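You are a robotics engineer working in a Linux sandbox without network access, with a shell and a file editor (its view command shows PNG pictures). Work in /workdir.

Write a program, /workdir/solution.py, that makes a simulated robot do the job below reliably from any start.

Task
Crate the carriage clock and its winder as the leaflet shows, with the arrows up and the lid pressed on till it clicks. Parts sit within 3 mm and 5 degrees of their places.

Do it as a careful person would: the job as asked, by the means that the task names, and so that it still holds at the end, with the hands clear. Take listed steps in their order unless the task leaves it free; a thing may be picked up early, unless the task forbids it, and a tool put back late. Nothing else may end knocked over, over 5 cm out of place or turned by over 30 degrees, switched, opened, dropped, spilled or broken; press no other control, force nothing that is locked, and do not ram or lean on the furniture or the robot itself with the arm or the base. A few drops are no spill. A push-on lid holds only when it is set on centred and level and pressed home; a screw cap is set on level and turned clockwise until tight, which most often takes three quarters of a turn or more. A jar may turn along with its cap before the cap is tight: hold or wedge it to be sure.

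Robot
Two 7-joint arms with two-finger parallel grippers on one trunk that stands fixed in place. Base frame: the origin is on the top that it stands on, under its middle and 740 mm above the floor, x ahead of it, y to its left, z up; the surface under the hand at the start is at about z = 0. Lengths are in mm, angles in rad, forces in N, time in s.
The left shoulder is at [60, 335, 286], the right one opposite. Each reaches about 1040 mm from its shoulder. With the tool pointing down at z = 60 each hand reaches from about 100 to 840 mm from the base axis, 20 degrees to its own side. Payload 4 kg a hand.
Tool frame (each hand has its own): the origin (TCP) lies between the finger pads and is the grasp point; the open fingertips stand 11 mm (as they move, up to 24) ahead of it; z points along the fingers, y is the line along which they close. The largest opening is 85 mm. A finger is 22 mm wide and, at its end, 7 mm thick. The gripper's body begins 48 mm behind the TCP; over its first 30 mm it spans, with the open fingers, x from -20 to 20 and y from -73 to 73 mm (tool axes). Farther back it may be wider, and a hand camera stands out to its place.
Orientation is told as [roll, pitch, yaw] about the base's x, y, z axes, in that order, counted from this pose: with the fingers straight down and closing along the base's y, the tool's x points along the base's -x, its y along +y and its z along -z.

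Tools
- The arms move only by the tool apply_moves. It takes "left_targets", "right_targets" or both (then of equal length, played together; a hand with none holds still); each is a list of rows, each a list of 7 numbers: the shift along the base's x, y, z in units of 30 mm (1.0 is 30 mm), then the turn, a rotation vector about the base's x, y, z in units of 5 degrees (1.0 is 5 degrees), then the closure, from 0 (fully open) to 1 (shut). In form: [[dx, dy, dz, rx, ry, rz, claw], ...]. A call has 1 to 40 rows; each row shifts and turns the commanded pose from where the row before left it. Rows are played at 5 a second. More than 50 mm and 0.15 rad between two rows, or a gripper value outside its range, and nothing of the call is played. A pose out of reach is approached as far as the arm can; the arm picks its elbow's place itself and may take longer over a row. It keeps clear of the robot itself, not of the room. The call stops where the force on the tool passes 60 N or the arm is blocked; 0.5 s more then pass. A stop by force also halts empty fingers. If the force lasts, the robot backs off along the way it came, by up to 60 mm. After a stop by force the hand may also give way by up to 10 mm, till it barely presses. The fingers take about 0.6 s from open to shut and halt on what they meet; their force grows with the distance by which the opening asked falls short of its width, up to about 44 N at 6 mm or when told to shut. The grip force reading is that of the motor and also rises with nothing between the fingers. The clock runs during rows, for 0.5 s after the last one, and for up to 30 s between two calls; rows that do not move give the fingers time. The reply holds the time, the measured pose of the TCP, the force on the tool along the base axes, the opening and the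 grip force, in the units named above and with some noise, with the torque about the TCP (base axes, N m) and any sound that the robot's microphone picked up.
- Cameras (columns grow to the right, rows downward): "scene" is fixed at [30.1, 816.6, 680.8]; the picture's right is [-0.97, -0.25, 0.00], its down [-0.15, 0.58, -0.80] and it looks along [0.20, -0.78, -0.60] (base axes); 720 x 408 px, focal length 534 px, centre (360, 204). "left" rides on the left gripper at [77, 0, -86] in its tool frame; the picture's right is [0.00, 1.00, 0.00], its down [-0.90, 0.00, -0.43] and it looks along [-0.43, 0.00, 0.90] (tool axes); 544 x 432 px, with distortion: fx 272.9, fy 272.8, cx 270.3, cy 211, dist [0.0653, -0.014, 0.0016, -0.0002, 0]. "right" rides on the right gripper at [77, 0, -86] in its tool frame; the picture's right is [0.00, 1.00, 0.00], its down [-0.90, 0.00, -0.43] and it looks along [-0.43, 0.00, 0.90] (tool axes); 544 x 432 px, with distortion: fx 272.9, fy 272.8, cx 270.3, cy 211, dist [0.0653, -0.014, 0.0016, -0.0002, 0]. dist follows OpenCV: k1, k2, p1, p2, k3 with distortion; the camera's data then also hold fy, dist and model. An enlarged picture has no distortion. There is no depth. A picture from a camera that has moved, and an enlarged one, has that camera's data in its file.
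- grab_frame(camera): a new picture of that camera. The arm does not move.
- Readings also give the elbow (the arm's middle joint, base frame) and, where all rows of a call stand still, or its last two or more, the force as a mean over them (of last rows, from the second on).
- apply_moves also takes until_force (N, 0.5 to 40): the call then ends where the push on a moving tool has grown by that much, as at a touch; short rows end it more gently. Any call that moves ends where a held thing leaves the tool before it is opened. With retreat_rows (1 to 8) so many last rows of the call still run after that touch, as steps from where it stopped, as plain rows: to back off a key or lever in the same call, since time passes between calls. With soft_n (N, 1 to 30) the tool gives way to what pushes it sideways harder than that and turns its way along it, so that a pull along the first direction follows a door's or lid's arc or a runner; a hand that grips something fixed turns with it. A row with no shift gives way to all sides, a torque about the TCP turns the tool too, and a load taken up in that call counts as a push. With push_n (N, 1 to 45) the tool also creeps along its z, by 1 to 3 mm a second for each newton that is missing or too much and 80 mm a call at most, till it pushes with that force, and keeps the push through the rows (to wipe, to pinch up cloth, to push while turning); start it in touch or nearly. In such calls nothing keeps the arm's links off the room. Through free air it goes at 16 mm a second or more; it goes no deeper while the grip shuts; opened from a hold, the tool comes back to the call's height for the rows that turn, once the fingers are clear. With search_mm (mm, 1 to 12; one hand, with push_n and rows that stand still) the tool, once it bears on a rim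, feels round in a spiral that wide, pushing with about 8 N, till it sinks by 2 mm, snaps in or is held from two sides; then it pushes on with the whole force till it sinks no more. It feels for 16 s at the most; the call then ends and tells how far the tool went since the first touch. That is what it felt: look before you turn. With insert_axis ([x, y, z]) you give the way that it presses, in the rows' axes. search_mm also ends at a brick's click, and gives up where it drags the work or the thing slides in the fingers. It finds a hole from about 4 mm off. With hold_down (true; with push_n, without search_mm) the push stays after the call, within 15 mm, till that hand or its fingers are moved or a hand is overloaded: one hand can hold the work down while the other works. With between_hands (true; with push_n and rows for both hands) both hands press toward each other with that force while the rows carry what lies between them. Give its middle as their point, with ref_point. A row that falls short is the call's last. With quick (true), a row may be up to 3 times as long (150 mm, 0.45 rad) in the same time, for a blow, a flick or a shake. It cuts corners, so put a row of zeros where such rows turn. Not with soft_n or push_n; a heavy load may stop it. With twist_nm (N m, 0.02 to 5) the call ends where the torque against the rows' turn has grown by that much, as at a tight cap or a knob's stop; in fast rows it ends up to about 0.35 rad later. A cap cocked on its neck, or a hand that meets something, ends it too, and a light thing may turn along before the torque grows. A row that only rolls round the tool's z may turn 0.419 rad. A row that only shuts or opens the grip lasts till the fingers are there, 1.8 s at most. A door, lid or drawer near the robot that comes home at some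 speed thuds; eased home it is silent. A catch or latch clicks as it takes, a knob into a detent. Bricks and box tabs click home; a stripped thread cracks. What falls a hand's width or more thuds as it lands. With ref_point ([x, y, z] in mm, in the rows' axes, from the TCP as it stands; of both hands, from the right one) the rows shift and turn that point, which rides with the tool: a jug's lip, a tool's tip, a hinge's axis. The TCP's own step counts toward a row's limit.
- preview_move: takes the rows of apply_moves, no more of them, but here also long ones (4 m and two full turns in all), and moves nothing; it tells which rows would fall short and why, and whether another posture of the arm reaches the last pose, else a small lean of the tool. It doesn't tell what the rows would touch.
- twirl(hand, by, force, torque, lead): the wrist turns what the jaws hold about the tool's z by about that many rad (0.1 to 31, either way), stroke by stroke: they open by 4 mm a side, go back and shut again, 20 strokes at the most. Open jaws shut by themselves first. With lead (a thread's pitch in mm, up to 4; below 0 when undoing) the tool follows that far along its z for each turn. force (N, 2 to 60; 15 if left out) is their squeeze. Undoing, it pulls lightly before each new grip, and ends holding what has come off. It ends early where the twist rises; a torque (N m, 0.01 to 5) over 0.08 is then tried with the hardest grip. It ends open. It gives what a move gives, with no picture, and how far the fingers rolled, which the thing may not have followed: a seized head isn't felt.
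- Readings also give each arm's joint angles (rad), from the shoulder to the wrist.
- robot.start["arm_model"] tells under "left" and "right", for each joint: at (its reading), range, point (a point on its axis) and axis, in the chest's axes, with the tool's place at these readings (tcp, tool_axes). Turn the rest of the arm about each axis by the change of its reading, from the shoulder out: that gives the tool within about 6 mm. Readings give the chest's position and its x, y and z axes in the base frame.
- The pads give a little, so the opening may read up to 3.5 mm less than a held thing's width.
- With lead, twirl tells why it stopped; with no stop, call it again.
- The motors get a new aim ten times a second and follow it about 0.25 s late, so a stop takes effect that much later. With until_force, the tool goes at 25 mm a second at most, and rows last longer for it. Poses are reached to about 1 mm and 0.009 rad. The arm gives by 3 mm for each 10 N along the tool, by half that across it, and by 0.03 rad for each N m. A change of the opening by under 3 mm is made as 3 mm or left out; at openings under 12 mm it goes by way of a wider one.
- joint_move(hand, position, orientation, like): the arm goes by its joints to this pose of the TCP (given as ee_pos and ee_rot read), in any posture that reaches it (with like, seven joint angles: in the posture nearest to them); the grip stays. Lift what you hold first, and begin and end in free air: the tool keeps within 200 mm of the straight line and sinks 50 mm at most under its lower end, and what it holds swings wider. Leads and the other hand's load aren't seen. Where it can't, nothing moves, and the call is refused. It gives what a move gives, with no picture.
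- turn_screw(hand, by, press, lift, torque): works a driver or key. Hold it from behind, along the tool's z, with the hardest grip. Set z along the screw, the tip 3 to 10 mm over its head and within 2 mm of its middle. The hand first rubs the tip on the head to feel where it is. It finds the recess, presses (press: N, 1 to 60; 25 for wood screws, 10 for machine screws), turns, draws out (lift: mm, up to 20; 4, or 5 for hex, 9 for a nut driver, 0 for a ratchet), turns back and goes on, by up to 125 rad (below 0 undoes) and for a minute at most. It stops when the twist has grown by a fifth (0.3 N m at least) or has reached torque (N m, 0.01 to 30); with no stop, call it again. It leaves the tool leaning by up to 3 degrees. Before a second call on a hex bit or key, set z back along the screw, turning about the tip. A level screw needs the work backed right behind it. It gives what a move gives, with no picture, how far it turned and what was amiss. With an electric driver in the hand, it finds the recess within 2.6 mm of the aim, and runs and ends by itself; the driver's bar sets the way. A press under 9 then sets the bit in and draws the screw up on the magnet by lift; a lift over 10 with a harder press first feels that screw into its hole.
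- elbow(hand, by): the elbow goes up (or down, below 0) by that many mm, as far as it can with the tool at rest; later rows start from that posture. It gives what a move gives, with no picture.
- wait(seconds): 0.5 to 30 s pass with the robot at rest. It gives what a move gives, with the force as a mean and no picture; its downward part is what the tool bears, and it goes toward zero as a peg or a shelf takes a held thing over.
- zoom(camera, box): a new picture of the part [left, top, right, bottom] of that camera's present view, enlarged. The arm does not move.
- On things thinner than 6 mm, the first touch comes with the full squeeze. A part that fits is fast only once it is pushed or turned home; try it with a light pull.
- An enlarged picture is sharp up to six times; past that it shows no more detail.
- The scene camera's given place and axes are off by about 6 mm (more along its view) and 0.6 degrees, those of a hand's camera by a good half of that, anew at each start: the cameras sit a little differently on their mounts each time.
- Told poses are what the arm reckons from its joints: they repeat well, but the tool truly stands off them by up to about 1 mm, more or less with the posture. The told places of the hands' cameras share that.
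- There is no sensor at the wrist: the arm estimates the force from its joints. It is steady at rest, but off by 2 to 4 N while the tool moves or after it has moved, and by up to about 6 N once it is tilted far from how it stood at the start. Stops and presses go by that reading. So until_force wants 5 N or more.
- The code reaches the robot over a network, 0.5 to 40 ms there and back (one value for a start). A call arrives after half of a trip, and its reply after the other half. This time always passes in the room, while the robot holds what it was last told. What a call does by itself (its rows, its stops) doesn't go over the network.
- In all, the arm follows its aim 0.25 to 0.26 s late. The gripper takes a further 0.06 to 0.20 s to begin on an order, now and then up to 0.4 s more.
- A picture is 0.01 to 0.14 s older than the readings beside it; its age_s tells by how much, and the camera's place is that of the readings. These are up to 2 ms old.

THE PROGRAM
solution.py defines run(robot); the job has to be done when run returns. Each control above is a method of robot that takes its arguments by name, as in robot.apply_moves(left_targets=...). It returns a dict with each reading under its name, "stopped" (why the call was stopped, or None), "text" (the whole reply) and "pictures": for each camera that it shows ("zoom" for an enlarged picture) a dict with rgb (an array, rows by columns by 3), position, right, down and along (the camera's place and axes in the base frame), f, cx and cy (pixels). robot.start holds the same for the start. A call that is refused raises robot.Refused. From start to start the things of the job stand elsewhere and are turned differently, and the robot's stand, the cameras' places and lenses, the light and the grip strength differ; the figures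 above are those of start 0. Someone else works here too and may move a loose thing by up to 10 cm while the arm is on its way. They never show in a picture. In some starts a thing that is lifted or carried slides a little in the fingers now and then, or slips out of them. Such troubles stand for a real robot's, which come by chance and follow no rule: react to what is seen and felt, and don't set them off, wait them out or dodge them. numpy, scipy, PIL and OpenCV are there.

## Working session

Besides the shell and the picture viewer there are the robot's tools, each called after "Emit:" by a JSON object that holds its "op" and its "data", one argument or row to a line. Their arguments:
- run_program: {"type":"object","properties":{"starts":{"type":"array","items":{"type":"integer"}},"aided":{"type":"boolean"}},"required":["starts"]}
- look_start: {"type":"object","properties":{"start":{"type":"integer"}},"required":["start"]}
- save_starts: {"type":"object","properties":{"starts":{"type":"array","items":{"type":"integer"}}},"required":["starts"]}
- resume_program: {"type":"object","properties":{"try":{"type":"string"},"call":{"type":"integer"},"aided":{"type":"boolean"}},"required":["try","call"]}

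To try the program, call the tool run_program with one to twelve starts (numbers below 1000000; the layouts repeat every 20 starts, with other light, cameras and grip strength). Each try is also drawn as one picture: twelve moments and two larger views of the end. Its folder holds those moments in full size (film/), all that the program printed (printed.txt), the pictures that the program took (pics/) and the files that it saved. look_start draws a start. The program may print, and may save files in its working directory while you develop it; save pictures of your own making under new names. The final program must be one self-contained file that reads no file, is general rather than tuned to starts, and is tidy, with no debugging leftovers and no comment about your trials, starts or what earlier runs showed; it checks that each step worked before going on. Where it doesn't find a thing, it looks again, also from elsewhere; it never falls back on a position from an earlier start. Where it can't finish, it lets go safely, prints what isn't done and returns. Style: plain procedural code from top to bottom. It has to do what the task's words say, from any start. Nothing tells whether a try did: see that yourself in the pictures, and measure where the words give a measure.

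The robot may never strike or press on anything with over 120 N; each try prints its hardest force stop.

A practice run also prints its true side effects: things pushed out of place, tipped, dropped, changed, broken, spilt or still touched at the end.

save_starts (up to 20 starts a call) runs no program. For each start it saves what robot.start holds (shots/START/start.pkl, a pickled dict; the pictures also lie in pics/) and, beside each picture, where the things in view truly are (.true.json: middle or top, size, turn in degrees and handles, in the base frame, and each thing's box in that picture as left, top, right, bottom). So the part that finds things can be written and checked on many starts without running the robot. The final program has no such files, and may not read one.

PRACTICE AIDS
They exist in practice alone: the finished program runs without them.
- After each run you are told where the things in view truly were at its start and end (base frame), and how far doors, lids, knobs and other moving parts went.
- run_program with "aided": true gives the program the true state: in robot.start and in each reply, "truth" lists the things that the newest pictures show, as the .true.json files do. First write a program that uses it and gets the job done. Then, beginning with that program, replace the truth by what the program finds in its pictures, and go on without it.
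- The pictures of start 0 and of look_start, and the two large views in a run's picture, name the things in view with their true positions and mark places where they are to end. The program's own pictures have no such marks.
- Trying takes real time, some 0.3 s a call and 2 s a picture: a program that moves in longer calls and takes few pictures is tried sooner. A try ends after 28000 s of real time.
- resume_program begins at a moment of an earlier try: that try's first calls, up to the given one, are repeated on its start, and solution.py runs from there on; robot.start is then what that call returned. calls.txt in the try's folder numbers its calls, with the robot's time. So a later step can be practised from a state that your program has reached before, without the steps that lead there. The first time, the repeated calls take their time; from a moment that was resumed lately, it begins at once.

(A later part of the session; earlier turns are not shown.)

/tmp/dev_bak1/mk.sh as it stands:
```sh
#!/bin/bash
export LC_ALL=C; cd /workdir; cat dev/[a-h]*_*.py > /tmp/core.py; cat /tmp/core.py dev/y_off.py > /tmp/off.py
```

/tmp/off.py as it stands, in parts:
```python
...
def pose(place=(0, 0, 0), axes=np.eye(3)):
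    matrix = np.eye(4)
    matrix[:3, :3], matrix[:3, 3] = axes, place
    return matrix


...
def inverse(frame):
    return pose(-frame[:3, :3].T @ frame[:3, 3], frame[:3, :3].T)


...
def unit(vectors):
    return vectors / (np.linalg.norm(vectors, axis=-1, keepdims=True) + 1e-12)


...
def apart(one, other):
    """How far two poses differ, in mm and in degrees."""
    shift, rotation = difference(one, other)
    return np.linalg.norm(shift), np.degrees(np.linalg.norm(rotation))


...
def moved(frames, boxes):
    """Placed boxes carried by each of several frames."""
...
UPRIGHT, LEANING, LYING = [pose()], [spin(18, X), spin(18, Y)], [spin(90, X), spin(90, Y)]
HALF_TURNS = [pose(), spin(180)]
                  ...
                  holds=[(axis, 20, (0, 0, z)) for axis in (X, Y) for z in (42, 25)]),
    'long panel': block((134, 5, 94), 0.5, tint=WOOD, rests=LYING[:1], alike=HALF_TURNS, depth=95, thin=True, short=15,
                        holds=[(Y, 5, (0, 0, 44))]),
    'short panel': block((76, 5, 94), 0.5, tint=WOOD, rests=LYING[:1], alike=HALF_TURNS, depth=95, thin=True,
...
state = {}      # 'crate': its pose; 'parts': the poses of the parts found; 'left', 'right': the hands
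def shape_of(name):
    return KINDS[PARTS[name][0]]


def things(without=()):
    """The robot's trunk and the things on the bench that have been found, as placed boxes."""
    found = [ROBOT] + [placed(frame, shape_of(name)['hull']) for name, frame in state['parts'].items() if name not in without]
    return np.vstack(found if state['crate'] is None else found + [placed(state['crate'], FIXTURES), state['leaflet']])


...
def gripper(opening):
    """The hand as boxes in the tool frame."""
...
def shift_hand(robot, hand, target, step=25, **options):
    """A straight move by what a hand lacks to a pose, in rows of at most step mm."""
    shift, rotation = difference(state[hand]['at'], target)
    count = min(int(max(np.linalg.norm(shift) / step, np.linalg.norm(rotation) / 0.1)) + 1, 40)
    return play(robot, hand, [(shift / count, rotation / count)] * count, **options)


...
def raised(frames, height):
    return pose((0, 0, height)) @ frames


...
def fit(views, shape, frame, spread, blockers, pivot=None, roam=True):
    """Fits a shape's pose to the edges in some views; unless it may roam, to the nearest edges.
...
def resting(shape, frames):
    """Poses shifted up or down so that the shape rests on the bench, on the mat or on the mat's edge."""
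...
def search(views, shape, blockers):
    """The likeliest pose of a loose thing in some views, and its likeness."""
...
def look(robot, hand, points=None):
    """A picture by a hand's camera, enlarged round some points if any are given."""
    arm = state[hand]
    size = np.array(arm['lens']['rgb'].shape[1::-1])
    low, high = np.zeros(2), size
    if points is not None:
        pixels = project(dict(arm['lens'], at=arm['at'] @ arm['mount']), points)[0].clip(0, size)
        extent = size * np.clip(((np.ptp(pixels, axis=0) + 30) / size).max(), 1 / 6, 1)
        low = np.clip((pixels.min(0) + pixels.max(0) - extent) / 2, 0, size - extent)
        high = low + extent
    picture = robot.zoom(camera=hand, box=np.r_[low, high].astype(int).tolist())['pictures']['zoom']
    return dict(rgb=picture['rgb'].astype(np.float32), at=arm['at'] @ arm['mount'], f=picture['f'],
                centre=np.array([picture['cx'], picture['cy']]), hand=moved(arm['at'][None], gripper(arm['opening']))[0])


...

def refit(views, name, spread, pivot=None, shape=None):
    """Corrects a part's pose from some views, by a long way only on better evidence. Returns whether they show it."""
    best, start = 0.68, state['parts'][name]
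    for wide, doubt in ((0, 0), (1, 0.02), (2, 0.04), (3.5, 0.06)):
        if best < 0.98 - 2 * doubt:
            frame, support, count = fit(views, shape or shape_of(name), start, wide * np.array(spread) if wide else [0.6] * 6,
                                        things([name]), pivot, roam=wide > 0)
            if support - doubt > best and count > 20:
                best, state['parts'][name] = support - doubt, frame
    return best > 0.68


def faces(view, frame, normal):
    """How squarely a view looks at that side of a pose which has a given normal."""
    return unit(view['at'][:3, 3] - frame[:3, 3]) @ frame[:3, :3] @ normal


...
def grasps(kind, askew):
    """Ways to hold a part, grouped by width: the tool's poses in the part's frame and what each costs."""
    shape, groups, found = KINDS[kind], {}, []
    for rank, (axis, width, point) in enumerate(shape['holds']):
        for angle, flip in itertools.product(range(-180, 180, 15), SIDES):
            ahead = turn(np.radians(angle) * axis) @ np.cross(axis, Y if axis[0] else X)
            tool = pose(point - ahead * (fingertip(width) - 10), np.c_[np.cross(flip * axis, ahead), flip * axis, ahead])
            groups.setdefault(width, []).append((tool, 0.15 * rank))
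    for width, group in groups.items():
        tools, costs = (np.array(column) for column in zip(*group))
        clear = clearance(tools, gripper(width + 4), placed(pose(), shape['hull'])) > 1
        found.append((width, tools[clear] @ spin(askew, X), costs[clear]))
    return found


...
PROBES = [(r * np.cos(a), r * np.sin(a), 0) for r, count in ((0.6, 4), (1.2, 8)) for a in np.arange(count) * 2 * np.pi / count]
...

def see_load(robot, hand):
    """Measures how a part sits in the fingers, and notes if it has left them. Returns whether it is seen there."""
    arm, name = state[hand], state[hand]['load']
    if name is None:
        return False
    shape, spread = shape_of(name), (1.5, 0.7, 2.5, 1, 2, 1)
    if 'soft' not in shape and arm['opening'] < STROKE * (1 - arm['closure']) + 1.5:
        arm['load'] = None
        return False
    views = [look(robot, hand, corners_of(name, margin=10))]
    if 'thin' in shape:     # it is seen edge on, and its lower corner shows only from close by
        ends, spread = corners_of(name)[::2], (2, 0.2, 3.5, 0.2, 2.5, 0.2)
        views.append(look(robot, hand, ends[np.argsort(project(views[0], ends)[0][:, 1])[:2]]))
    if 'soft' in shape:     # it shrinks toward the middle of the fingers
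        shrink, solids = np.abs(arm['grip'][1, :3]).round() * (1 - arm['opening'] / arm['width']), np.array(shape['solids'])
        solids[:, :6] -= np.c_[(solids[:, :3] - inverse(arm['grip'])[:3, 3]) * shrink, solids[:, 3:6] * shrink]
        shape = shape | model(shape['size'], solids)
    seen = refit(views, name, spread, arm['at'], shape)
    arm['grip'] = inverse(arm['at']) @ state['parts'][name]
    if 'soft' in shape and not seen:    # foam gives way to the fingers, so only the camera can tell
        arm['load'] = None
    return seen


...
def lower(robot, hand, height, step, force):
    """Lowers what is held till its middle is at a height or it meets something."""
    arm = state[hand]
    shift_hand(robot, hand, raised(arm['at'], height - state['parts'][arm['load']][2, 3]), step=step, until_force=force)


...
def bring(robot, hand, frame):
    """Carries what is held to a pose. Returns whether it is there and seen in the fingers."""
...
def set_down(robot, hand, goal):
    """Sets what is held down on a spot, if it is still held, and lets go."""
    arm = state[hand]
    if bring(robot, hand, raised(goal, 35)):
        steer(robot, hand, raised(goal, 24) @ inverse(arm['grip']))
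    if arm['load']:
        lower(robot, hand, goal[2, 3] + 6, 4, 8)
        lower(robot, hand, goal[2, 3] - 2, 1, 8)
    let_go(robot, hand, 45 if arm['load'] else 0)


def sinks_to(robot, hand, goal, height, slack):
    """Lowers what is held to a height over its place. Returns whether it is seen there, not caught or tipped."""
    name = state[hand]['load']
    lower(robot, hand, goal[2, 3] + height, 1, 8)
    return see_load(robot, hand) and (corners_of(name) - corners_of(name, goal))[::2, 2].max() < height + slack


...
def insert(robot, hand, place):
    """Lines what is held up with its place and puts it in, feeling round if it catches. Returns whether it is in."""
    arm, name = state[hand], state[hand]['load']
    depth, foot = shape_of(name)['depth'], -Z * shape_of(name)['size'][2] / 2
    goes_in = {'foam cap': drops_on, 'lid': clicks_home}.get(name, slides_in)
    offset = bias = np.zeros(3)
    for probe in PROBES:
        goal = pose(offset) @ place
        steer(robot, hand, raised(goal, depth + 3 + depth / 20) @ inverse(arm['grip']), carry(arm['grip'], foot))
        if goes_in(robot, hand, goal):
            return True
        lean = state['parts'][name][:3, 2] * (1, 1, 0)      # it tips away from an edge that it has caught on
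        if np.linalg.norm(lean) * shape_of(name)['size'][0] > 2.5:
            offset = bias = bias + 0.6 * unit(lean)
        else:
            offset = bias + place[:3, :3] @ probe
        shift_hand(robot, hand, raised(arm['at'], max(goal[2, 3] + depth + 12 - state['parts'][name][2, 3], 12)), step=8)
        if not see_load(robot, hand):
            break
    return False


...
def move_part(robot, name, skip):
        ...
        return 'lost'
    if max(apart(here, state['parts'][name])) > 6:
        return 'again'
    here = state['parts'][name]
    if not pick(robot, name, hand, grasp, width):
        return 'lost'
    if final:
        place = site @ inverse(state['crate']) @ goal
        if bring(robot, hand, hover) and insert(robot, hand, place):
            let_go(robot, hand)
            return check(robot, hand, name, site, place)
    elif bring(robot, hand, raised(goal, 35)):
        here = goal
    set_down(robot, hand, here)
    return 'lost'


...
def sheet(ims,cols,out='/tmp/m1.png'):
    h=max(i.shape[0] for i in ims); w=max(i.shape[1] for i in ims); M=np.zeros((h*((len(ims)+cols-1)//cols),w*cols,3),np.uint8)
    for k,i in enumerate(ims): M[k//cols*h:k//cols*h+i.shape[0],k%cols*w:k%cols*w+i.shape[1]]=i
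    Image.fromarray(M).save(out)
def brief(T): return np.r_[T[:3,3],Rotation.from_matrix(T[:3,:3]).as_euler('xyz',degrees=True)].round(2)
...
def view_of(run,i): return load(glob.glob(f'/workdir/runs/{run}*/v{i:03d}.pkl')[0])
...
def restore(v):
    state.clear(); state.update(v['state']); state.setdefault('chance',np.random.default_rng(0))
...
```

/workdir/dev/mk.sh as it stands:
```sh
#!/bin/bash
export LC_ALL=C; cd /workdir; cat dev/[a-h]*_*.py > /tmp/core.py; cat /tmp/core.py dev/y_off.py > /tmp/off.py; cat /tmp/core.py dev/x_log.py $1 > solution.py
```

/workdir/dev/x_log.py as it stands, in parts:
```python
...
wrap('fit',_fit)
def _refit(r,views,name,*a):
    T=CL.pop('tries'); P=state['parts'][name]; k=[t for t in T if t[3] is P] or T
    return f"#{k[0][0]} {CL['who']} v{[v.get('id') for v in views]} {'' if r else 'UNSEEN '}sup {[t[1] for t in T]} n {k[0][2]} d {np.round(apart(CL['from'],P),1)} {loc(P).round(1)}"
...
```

View /tmp/m1.png

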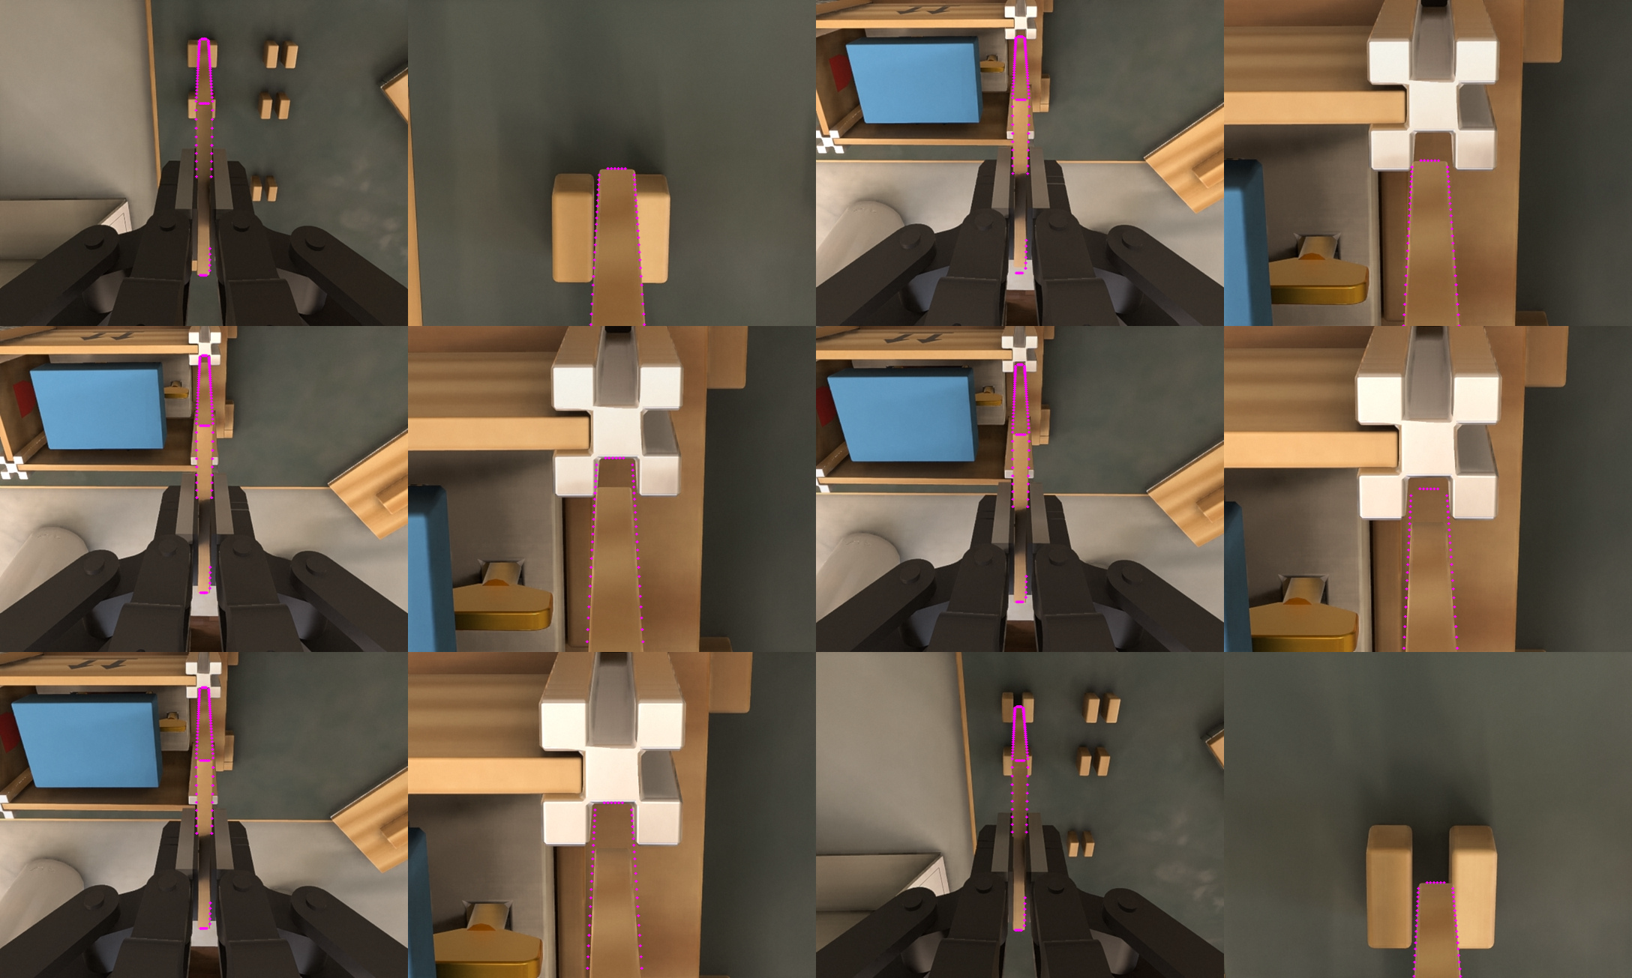

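```bash
cd /workdir; python - <<'E'
def sub(p,*pairs):
    s=open(p).read()
    for a,b in pairs:
        assert a in s,(p,a)
        s=s.replace(a,b)
    open(p,'w').write(s)
s=open('dev/f_look.py').read(); a=s.index('def refit'); b=s.index('def faces')
open('dev/f_look.py','w').write(s[:a]+'''def refit(views, name, spread, pivot=None, shape=None, doubt=0.02):
    """Corrects a part's pose from some views, by a long way only on better evidence. Returns whether they show it."""
    best, start, most = 0.68, state['parts'][name], 25
    for rank, wide in enumerate((0, 1, 2, 3.5)):
        if best < 0.98 - (doubt + 0.02) * rank:
            frame, support, count = fit(views, shape or shape_of(name), start, wide * np.array(spread) if wide else [0.6] * 6,
                                        things([name]), pivot, roam=wide > 0)
            most = max(most, count)
            merit = support * min(1.25 * count / most, 1) - doubt * rank      # a pose that hides edges proves less
            if merit > best:
                best, state['parts'][name] = merit, frame
    return best > 0.68


'''+s[b:])
sub('dev/f_look.py',("hand=moved(arm['at'][None], gripper(arm['opening']))[0])","hand=moved(arm['at'][None], gripper(arm['opening'])[1:])[0])"))
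sub('dev/c_parts.py',("""rests=LYING[:1], alike=HALF_TURNS, depth=95, thin=True, short=15,
                        holds=[(Y, 5, (0, 0, 44))]),""","""rests=LYING[:1] + UPRIGHT, alike=HALF_TURNS, depth=95, thin=True,
                        short=15, holds=[(Y, 5, (x, 0, 44)) for x in (-12, 12)]),"""),
 ("rests=LYING[:1], alike=HALF_TURNS, depth=95, thin=True,\n                         holds","rests=LYING[:1] + UPRIGHT, alike=HALF_TURNS, depth=95, thin=True,\n                         holds"))
sub('dev/g_plan.py',("""            groups.setdefault(width, []).append((tool, 0.15 * rank))
""","""            if 'thin' not in shape or point[0] * tool[0, 0] >= 0:       # the camera has to see a panel's end
                groups.setdefault(width, []).append((tool, 0.15 * rank))
"""))
sub('dev/h_work.py',
 ("def see_load(robot, hand):","def see_load(robot, hand, doubt=0.02):"),
 ("seen = refit(views, name, spread, arm['at'], shape)","seen = refit(views, name, spread, arm['at'], shape, doubt)"),
 ("""    lower(robot, hand, goal[2, 3] + height, 1, 8)
    return see_load(robot, hand) and (corners_of""","""    lower(robot, hand, goal[2, 3] + height, 1, 8)
    seen = see_load(robot, hand, 0.06 if 'thin' in shape_of(name) else 0.02)
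    return seen and (corners_of"""),
 ("""    offset = bias = np.zeros(3)
    for probe in PROBES:
        goal = pose(offset) @ place
""","""    offset, bias, grip = np.zeros(3), np.zeros(3), arm['grip']
    aside = 45 * unit((place - state['crate'])[:3, 3] * (1, 1, 0)) * ('thin' in shape_of(name))     # wood shows well against the mat
    for probe in PROBES:
        goal = pose(offset) @ place
        if not bring(robot, hand, pose(aside) @ raised(place, depth + 18)) or apart(grip, arm['grip'])[1] > 9:
            break
"""),
 ("""        shift_hand(robot, hand, raised(arm['at'], max(goal[2, 3] + depth + 12 - state['parts'][name][2, 3], 12)), step=8)
        if not see_load(robot, hand):
            break
""","""        shift_hand(robot, hand, raised(arm['at'], max(goal[2, 3] + depth + 18 - state['parts'][name][2, 3], 12)), step=8)
"""),
 ("if bring(robot, hand, hover) and insert(robot, hand, place):","if insert(robot, hand, place):"),
 ("""        lower(robot, hand, goal[2, 3] - 2, 1, 8)
""","""        lower(robot, hand, goal[2, 3] - 2, 1, 8)
        state['parts'][arm['load']] = resting(shape_of(arm['load']), state['parts'][arm['load']][None])[0]
"""))
sub('dev/x_log.py',("def _refit(r,views,name,*a):","def _refit(r,views,name,*a,**k):"))
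E
bash dev/mk.sh; cat > /tmp/o4.py <<'E'
exec(open('/tmp/off.py').read())
R='035_start48'; V=[view_of(R,i) for i in (125,126)]; restore(V[-1]); C=state['crate']; n='near panel'
L=lambda T:brief(inverse(C)@T)
for W in (V,[view_of(R,i) for i in (123,124)],[view_of(R,127)],[view_of(R,128)],[view_of(R,129)]):
    t=time.time(); F,s=search(W,shape_of(n),things([n])); print(L(F),s,time.time()-t)
V=[view_of(R,i) for i in (123,124)]; state['parts'][n]=C@pose((214,116.3,61)); print(refit(V,n,(3,3,4,3,3,3)),L(state['parts'][n]))
sheet([np.clip(view_of(R,i)['rgb'],0,255).astype(np.uint8) for i in range(123,129)],3)
E
python /tmp/o4.py
```

```text
[240.04 115.88  57.85  -0.2   -0.02  -0.45] 0.45990568381089425 1.387211799621582
[242.52 115.48  59.75   0.14  -0.3   -0.31] 0.44658129635020194 1.2352373600006104
[231.08 117.96  68.38   9.34   7.87   1.03] 0.35186621083153613 0.5493912696838379
[242.29 116.23  62.24   0.19  -0.26  -0.74] 0.5362080891927083 0.6214890480041504
[239.63 115.83  63.39  -0.83   1.27  -0.41] 0.6787168502807617 0.6322715282440186
True [242.52 115.49  59.75   0.13  -0.37  -0.29]
```

View /tmp/m1.png

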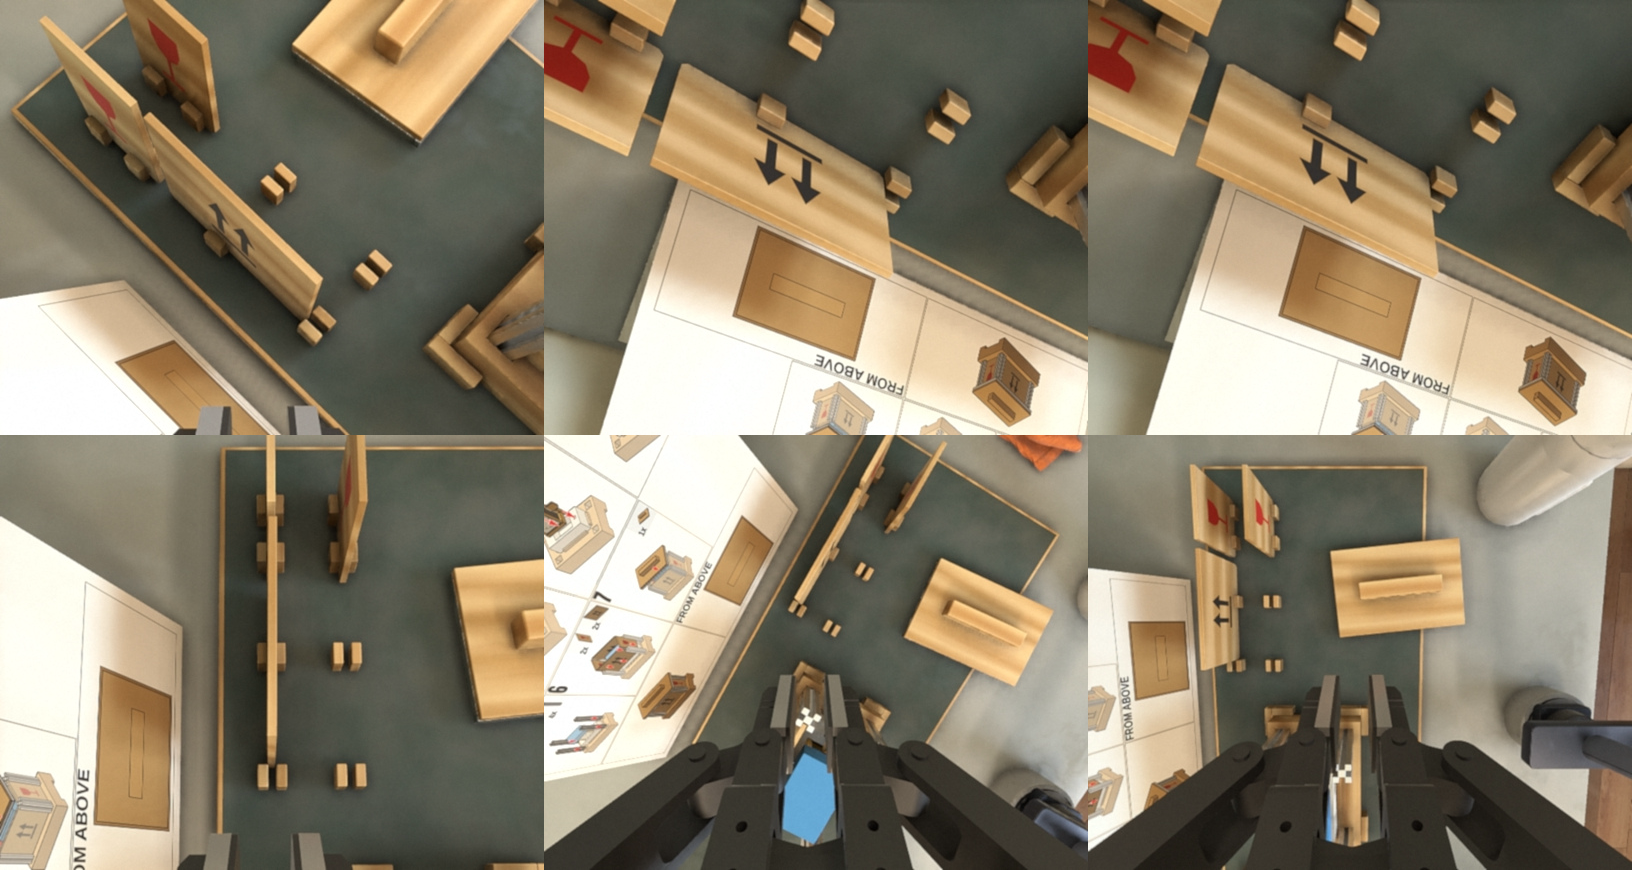

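```bash
cd /workdir && ls dev && wc -l dev/[a-h]*_*.py && bash dev/mk.sh && wc -l solution.py /tmp/core.py
```

```text
a_head.py
b_geom.py
c_parts.py
d_arm.py
e_edges.py
ef_find.py
f_look.py
g_plan.py
h_work.py
lg
lib0.py
mk.sh
mont.py
odd
ortho.py
survey.pkl
vs
x_exp.py
x_exp2.py
x_log.py
x_res.py
x_util.py
y_fake.py
y_off.py
y_sim.py
   16 dev/a_head.py
   97 dev/b_geom.py
  168 dev/c_parts.py
  266 dev/d_arm.py
  128 dev/e_edges.py
   94 dev/ef_find.py
  217 dev/f_look.py
   87 dev/g_plan.py
  290 dev/h_work.py
 1363 total
  1427 solution.py
  1363 /tmp/core.py
  2790 total
```

```bash
cd /workdir && cat dev/a_head.py dev/b_geom.py dev/c_parts.py
```

```text
"""Crates a carriage clock and its winder: bed, winder, clock, cap, posts, panels, lid.

Poses are 4 x 4 matrices in the robot's base frame, lengths are in mm. A part's own frame lies at
the middle of its bounding box, x along its long side, z up. The crate's frame lies on the bench
under the middle of the crate base, x to the robot's right, y away from the robot.
"""
import functools
import itertools

import cv2
import numpy as np
from scipy.sparse.csgraph import dijkstra
from scipy.spatial.transform import Rotation

X, Y, Z = np.eye(3)
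SIDES = (-1, 1)


# ---------------------------------------------------------------- poses and boxes

def pose(place=(0, 0, 0), axes=np.eye(3)):
    matrix = np.eye(4)
    matrix[:3, :3], matrix[:3, 3] = axes, place
    return matrix


def turn(vector):
    return Rotation.from_rotvec(vector).as_matrix()


def spin(degrees, axis=Z):
    return pose(axes=turn(np.radians(degrees) * axis))


def inverse(frame):
    return pose(-frame[:3, :3].T @ frame[:3, 3], frame[:3, :3].T)


def carry(frame, points):
    return np.asarray(points, float) @ frame[:3, :3].T + frame[:3, 3]


def unit(vectors):
    return vectors / (np.linalg.norm(vectors, axis=-1, keepdims=True) + 1e-12)


def difference(start, end):
    """The shift and the rotation vector that lead from one pose to another."""
    return end[:3, 3] - start[:3, 3], Rotation.from_matrix(end[:3, :3] @ start[:3, :3].T).as_rotvec()


def apart(one, other):
    """How far two poses differ, in mm and in degrees."""
    shift, rotation = difference(one, other)
    return np.linalg.norm(shift), np.degrees(np.linalg.norm(rotation))


def tilt_of(frame):
    return np.degrees(np.arccos(np.clip(frame[2, 2], -1, 1)))


def yaw_of(frame):
    return np.degrees(np.arctan2(frame[1, 0], frame[0, 0]))


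def box(middle, size):
    return (*middle, *(np.array(size) / 2))


def span(x, y, z):
    return box([np.mean(x), np.mean(y), np.mean(z)], [np.ptp(x), np.ptp(y), np.ptp(z)])


def placed(frame, boxes):
    """Boxes given in a frame, as rows of middle, half sizes and axes in the base frame."""
    boxes = np.array(boxes, float).reshape(-1, 6)
    return np.hstack([carry(frame, boxes[:, :3]), boxes[:, 3:], np.tile(frame[:3, :3].ravel(), (len(boxes), 1))])


NOTHING = np.zeros((0, 15))


def moved(frames, boxes):
    """Placed boxes carried by each of several frames."""
    result = np.empty((len(frames), *boxes.shape))
    result[..., :3] = boxes[:, :3] @ frames[:, :3, :3].transpose(0, 2, 1) + frames[:, None, :3, 3]
    result[..., 3:6] = boxes[:, 3:6]
    result[..., 6:] = (frames[:, None, :3, :3] @ boxes[:, 6:].reshape(-1, 3, 3)).reshape(len(frames), len(boxes), 9)
    return result


def distances(points, boxes):
    """From each point to each box."""
    axes = boxes[:, 6:].reshape(-1, 3, 3).transpose(2, 1, 0)
    return np.sqrt(sum(np.maximum(np.abs(points @ axes[k] - (boxes[:, :3].T * axes[k]).sum(0)) - boxes[:, 3 + k], 0) ** 2
                       for k in range(3)))


def clearance(frames, boxes, obstacles, enough=25):
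    """For each frame, the least gap between the boxes that it carries and the obstacles."""
    mine = moved(frames, boxes).reshape(-1, 15)
    near, other = np.nonzero(distances(mine[:, :3], obstacles)
                             < np.linalg.norm(mine[:, 3:6], axis=1)[:, None] + enough)
    a, b = mine[near], obstacles[other]
    axes_a, axes_b = (v[:, 6:].reshape(-1, 3, 3).transpose(0, 2, 1) for v in (a, b))
    lines = unit(np.concatenate([axes_a, axes_b, np.cross(axes_a[:, :, None], axes_b[:, None]).reshape(-1, 9, 3)], 1))
    gaps = (np.abs(lines @ (b[:, :3] - a[:, :3])[..., None])
            - np.abs(lines @ axes_a.transpose(0, 2, 1)) @ a[:, 3:6, None]
            - np.abs(lines @ axes_b.transpose(0, 2, 1)) @ b[:, 3:6, None])[..., 0]
    gaps[np.linalg.norm(lines, axis=2) < 0.99] = -np.inf
    least = np.full(len(frames), float(enough))
    np.minimum.at(least, near // len(boxes), gaps.max(1))
    return least


# ---------------------------------------------------------------- the parts and the room

MAT, DECK, RIM = 14, 54, 149        # heights of the board's mat, the base's deck and the posts' tops
SOCKETS = [(72 * a, 43 * b) for b in (1, -1) for a in (1, -1)]


def rounded(radius, boxes):
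    return [(*entry, radius) for entry in boxes]


def slotted(x, y, z, floor, holes):
    """A block with square-cornered holes, given by their x and y ranges, that reach down to a floor."""
    xs, ys = (sorted({*limits, *(v for hole in holes for v in hole[k])}) for k, limits in enumerate((x, y)))
    cells = itertools.product(itertools.pairwise(xs), itertools.pairwise(ys))
    return [span(x, y, (z[0], floor))] + [
        span(u, v, (floor, z[1])) for u, v in cells
        if not any(a[0] < np.mean(u) < a[1] and b[0] < np.mean(v) < b[1] for a, b in holes)]


def within(points, boxes):
    return (np.abs(points[:, None] - boxes[:, :3]) < boxes[:, 3:6]).all(2).any(1)


def outline(solids, spacing):
    """Points on the outer edges of a union of rounded boxes, as rows of place, two face normals and radius."""
    solids, rows = np.array(solids, float), []
    for solid, k, a, b in itertools.product(solids, range(3), SIDES, SIDES):
        along, one, two = np.roll(np.eye(3), -k, 0) * [[1], [a], [b]]
        length = solid[3 + k] - solid[6] - 0.5
        count = max(round(2 * length / spacing), 6) if length > 1 else 0
        for share in (np.arange(count) + 0.5) / count * 2 - 1:
            rows.append([*(solid[:3] + (one + two) * solid[3:6] + along * length * share), *one, *two, solid[6]])
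    rows = np.array(rows)
    buried = [within(rows[:, :3] + 0.1 * (a * rows[:, 3:6] + b * rows[:, 6:9]), solids) for a, b in ((1, 1), (1, -1), (-1, 1))]
    return rows[~np.any(buried, axis=0)]


def rim(corners, normal, spacing):
    """Edge points like those of outline round a flat, convex face."""
    rows, corners = [], np.array(corners, float)
    for start, end in zip(corners, np.roll(corners, 1, 0)):
        outward = unit(np.cross(end - start, normal))
        outward *= np.sign(outward @ (start - corners.mean(0)))
        count = max(round(np.linalg.norm(end - start) / spacing), 1)
        rows += [[*(start + (end - start) * (k + 0.5) / count), *normal, *outward, 0.3] for k in range(count)]
    return np.array(rows)


# ranges of log(red / green), of log(blue / green) and of the brightness over that of the surroundings
WOOD, BRASS = ((0.12, 0.7), (-1.05, -0.22), (0, 99)), ((-0.05, 0.8), (-9, -0.62), (0, 99))
WHITE, BLUE = ((-0.15, 0.27), (-0.38, 0.2), (1.45, 99)), ((-9, -0.18), (0.03, 9), (0, 99))
GREY = ((-0.2, 0.27), (-0.38, 0.25), (0, 99))
UPRIGHT, LEANING, LYING = [pose()], [spin(18, X), spin(18, Y)], [spin(90, X), spin(90, Y)]
HALF_TURNS = [pose(), spin(180)]

HANDLE = rounded(1.3, [span((-12, 12), (10.6, 13.4), (33, 35.8))]
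                 + [span((a * 16.6, a * 19.4), (-3, 8), (33, 35.8)) for a in SIDES])
PLATES = rounded(1.9, [span((-30.7, 30.7), (-19.8, 19.8), z) for z in ((-36, -26.7), (27.4, 33.4))])
CASE = rounded(0, [span((-28.5, 28.5), (-16.3, 16.3), (-33, 30))])
PILLARS = rounded(3, [box((27.45 * a, 16.3 * b, 0), (6, 6, 60)) for a in SIDES for b in SIDES])
PANES = np.vstack([rim([s * ahead + t * aside + z * Z for t, z in ((-1, -26.7), (1, -26.7), (1, 27.4), (-1, 27.4))], s * unit(ahead), 2.4)
                   for ahead, aside in ((16.3 * Y, 24.7 * X), (28.5 * X, 13.8 * Y)) for s in SIDES]) * ([1] * 6 + [-1] * 3 + [0])
BOW = [(x * s, z) for s in SIDES for x, z in [(4, 5), (12, 11), (12, 22), (9, 25)][::s]]
SHAFT = rounded(3.5, [span((-3.5, 3.5), (-3.5, 3.5), (-28, 8))])
BED = slotted((-59, 59), (-29, 29), (-15, 15), -5, [((-32, 32), (-21, 21))])
LID = [span((-88, 88), (-59, 59), (-17, -3)), span((-55, 55), (-11, 11), (-5, 17))]
POST = [box((0, 0, 0), (8, 8, 119))] + [box((6.55 * a, 6.55 * b, 0), (6.7, 6.7, 119)) for a in SIDES for b in SIDES]


def model(size, solids, **more):
    return {'size': size, 'solids': solids, 'edges': outline(solids, max(size) / 30), 'hull': [box((0, 0, 0), size)], **more}


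def block(size, radius, **more):
    return model(size, rounded(radius, [box((0, 0, 0), size)]), **more)


# size: the bounding box; solids: rounded boxes for the cameras; hull: boxes to keep clear of;
# rests: the ways it may lie; alike: the turns that leave it as good as before;
# twins: the turns that only its mark tells apart; holds: closing axis, width and point for the pads;
# depth: how far it goes into its place
KINDS = {
    'base': model((184, 126, 40), rounded(0.6, slotted(
        (-92, 92), (-63, 63), (-12, 20), -4, [((x - 10.4, x + 10.4), (y - 10.4, y + 10.4)) for x, y in SOCKETS])),
        tint=WOOD, rests=UPRIGHT),
    'leaflet': block((420, 2, 297), 0.6, tint=GREY),
    'bed': model((118, 58, 30), rounded(0.6, BED), hull=BED,
                 tint=WHITE, rests=UPRIGHT, alike=UPRIGHT, twins=HALF_TURNS, depth=6, soft=True,
                 mark=model((9, 9, 1), rounded(0.1, [span((42.5, 51.5), (-4.5, 4.5), (14.9, 15.1))])),
                 holds=[(Y, 58, (x, 0, 5)) for x in (0, -15, 15, -30, 30, -45, 45)] + [(X, 27, (45.5 * s, 0, 9)) for s in SIDES]),
    'winder': model((24, 7, 50), rounded(0, [span((-11.5, 11.5), (-2, 2), (11, 22)), span((-2.4, 2.4), (-2.4, 2.4), (-25, 5))]),
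                    edges=np.vstack([outline(SHAFT, 1.5)] + [rim([(x, 2 * s, z) for x, z in BOW], s * Y, 1.5) for s in SIDES]
                                    + [rim([(3.5 * np.cos(a), 3.5 * np.sin(a), -25) for a in np.arange(0, 6.2, 0.3)], -Z, 1)]),
                    hull=[span((-12, 12), (-2, 2), (5, 25)), span((-3.5, 3.5), (-3.5, 3.5), (-25, 5))],
                    tint=BRASS, rests=LYING[:1], alike=HALF_TURNS, depth=20,
                    holds=[(X, 24, (0, 0, z)) for z in (20, 23)]),
    'clock': model((62, 40, 72), PLATES + CASE, edges=np.vstack([outline(PLATES + CASE + PILLARS, 2.4), PANES]),
                   plain=model((62, 40, 72), rounded(1.7, [span((-31, 31), (-20, 20), (-36, 33))])),
                   tint=BRASS, rests=UPRIGHT + LEANING + LYING, alike=UPRIGHT, depth=20, mark=model((40, 20, 3), HANDLE),
                   twins=[pose((0, 0, -1.5)) @ spin(90 * k, Y) @ half @ pose((0, 0, 1.5)) for k in range(4) for half in HALF_TURNS],
                   holds=[(Y, 40, (x, 0, z)) for x in (0, -14, 14) for z in (22, 30)]
                   + [(X, 62, (0, y, z)) for z in (24, 12, 0) for y in (0, -8, 8)] + [(Z, 72, (x, 0, 0)) for x in (0, -14, 14)]),
    'cap': block((84, 58, 23), 0.6, tint=BLUE, rests=UPRIGHT + LEANING, alike=HALF_TURNS, depth=12, soft=True,
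                 holds=[(Y, 58, (x, 0, z)) for z in (3, 9) for x in (0, -18, 18)]),
    'post': model((20, 20, 119), rounded(0.4, POST), hull=POST, tint=WHITE, rests=LYING[:1] + UPRIGHT,
                  alike=[spin(90 * k) for k in range(4)], depth=24,
                  holds=[(axis, 20, (0, 0, z)) for axis in (X, Y) for z in (42, 25)]),
    'long panel': block((134, 5, 94), 0.5, tint=WOOD, rests=LYING[:1] + UPRIGHT, alike=HALF_TURNS, depth=95, thin=True,
                        short=15, holds=[(Y, 5, (x, 0, 44)) for x in (-12, 12)]),
    'short panel': block((76, 5, 94), 0.5, tint=WOOD, rests=LYING[:1] + UPRIGHT, alike=HALF_TURNS, depth=95, thin=True,
                         holds=[(Y, 5, (0, 0, 34))]),
    'lid': model((176, 118, 34), rounded(0.5, LID[:1]) + rounded(2, LID[1:]), hull=LID,
                 tint=WOOD, rests=UPRIGHT, alike=HALF_TURNS, depth=8,
                 holds=[(Y, 22, (x, 0, z)) for x in (0, -15, 15) for z in (10, 15)]),
}

# name: kind, its place in the finished crate, the parts that it goes into, and where the job board
# keeps it (None: it lies loose)
PARTS = {
    'base': ('base', pose((0, 0, DECK - 20)), [], None),
    'foam bed': ('bed', pose((0, 0, DECK + 15)), ['base'], None),
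    'winder': ('winder', pose((47, 0, 89)), ['foam bed'], pose((-345, -85, 43))),
    'clock': ('clock', pose((0, 0, 100)), ['foam bed'], None),
    'foam cap': ('cap', pose((0, 0, 135.5)), ['clock'], None),
    **{f'post {i + 1}': ('post', pose((*SOCKETS[i], RIM - 59.5)), ['base'], pose((-170 - 65 * i, 100, 77.5))) for i in range(4)},
    'far panel': ('long panel', pose((0, 43, DECK + 47)), ['post 1', 'post 2'], pose((210, 60, MAT + 47))),
    'near panel': ('long panel', pose((0, -43, DECK + 47)), ['post 3', 'post 4'], pose((210, 115, MAT + 47))),
    'left panel': ('short panel', pose((-72, 0, DECK + 47)) @ spin(90), ['post 2', 'post 4'], pose((355, 60, MAT + 47))),
    'right panel': ('short panel', pose((72, 0, DECK + 47)) @ spin(90), ['post 1', 'post 3'], pose((355, 115, MAT + 47))),
    'lid': ('lid', pose((0, 0, RIM + 9)), [f'post {i + 1}' for i in range(4)], None),
}

BOARD = span((-440, 440), (-155, 155), (0, MAT))
FIXTURES = ([span((s * 62, s * 101), (t * 33, t * 72), (MAT, 30)) for s in SIDES for t in SIDES]
            + [box((-170 - 65 * i, 100, 22), (34, 34, 16)) for i in range(4)] + [box((-345, -85, 22), (22, 22, 16))]
            + [box((x + s * reach, y, 20), (16, 20, 12)) for x, reach in ((210, 45), (355, 19)) for y in (60, 115)
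               for s in SIDES])
ROOM = ([span((-900, 900), (60, 420), (654, 1200)), span((-900, 900), (64, 105), (642, 654))]       # shelf
        + [span((x - 14, x + 14), (105, 420), (615, 654)) for x in (-775, -262, 262, 775)]          # brackets
        + [span((-900, 900), (400, 500), (0, 1200)), span((820, 900), (-900, 500), (0, 1200)),      # walls
           span((-790, -560), (-150, 90), (0, 55)), span((495, 740), (-120, 50), (0, 110))])        # cloths
LEAFLET = pose((0, 250, 132.5)) @ spin(-27, X)      # about where its sheet leans
BENCH = placed(pose(), [span((-1500, 1500), (-1500, 1500), (-50, 0))])
ROBOT = placed(pose(), [box((60, 330 * s, 170), (96, 96, 340)) for s in SIDES]
               + [box((0, 0, 50), (90, 90, 100)), span((-90, 65), (-32, 32), (70, 130)), span((-110, 35), (-25, 25), (130, 420))])

state = {}      # 'crate': its pose; 'parts': the poses of the parts found; 'left', 'right': the hands


def shape_of(name):
    return KINDS[PARTS[name][0]]


def things(without=()):
    """The robot's trunk and the things on the bench that have been found, as placed boxes."""
    found = [ROBOT] + [placed(frame, shape_of(name)['hull']) for name, frame in state['parts'].items() if name not in without]
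    return np.vstack(found if state['crate'] is None else found + [placed(state['crate'], FIXTURES), state['leaflet']])


def obstacles(without=(), floor=True):
    """All that the arms have to keep clear of."""
    if state['crate'] is None:
        room = placed(pose(), [span((345, 900), (-1200, 1200), (642, 1200)), span((90, 700), (-1200, 1200), (0, 150))])
    else:
        room = placed(state['crate'], ROOM + [BOARD] * floor)
    return np.vstack([things(without), room] + [BENCH] * floor)
```

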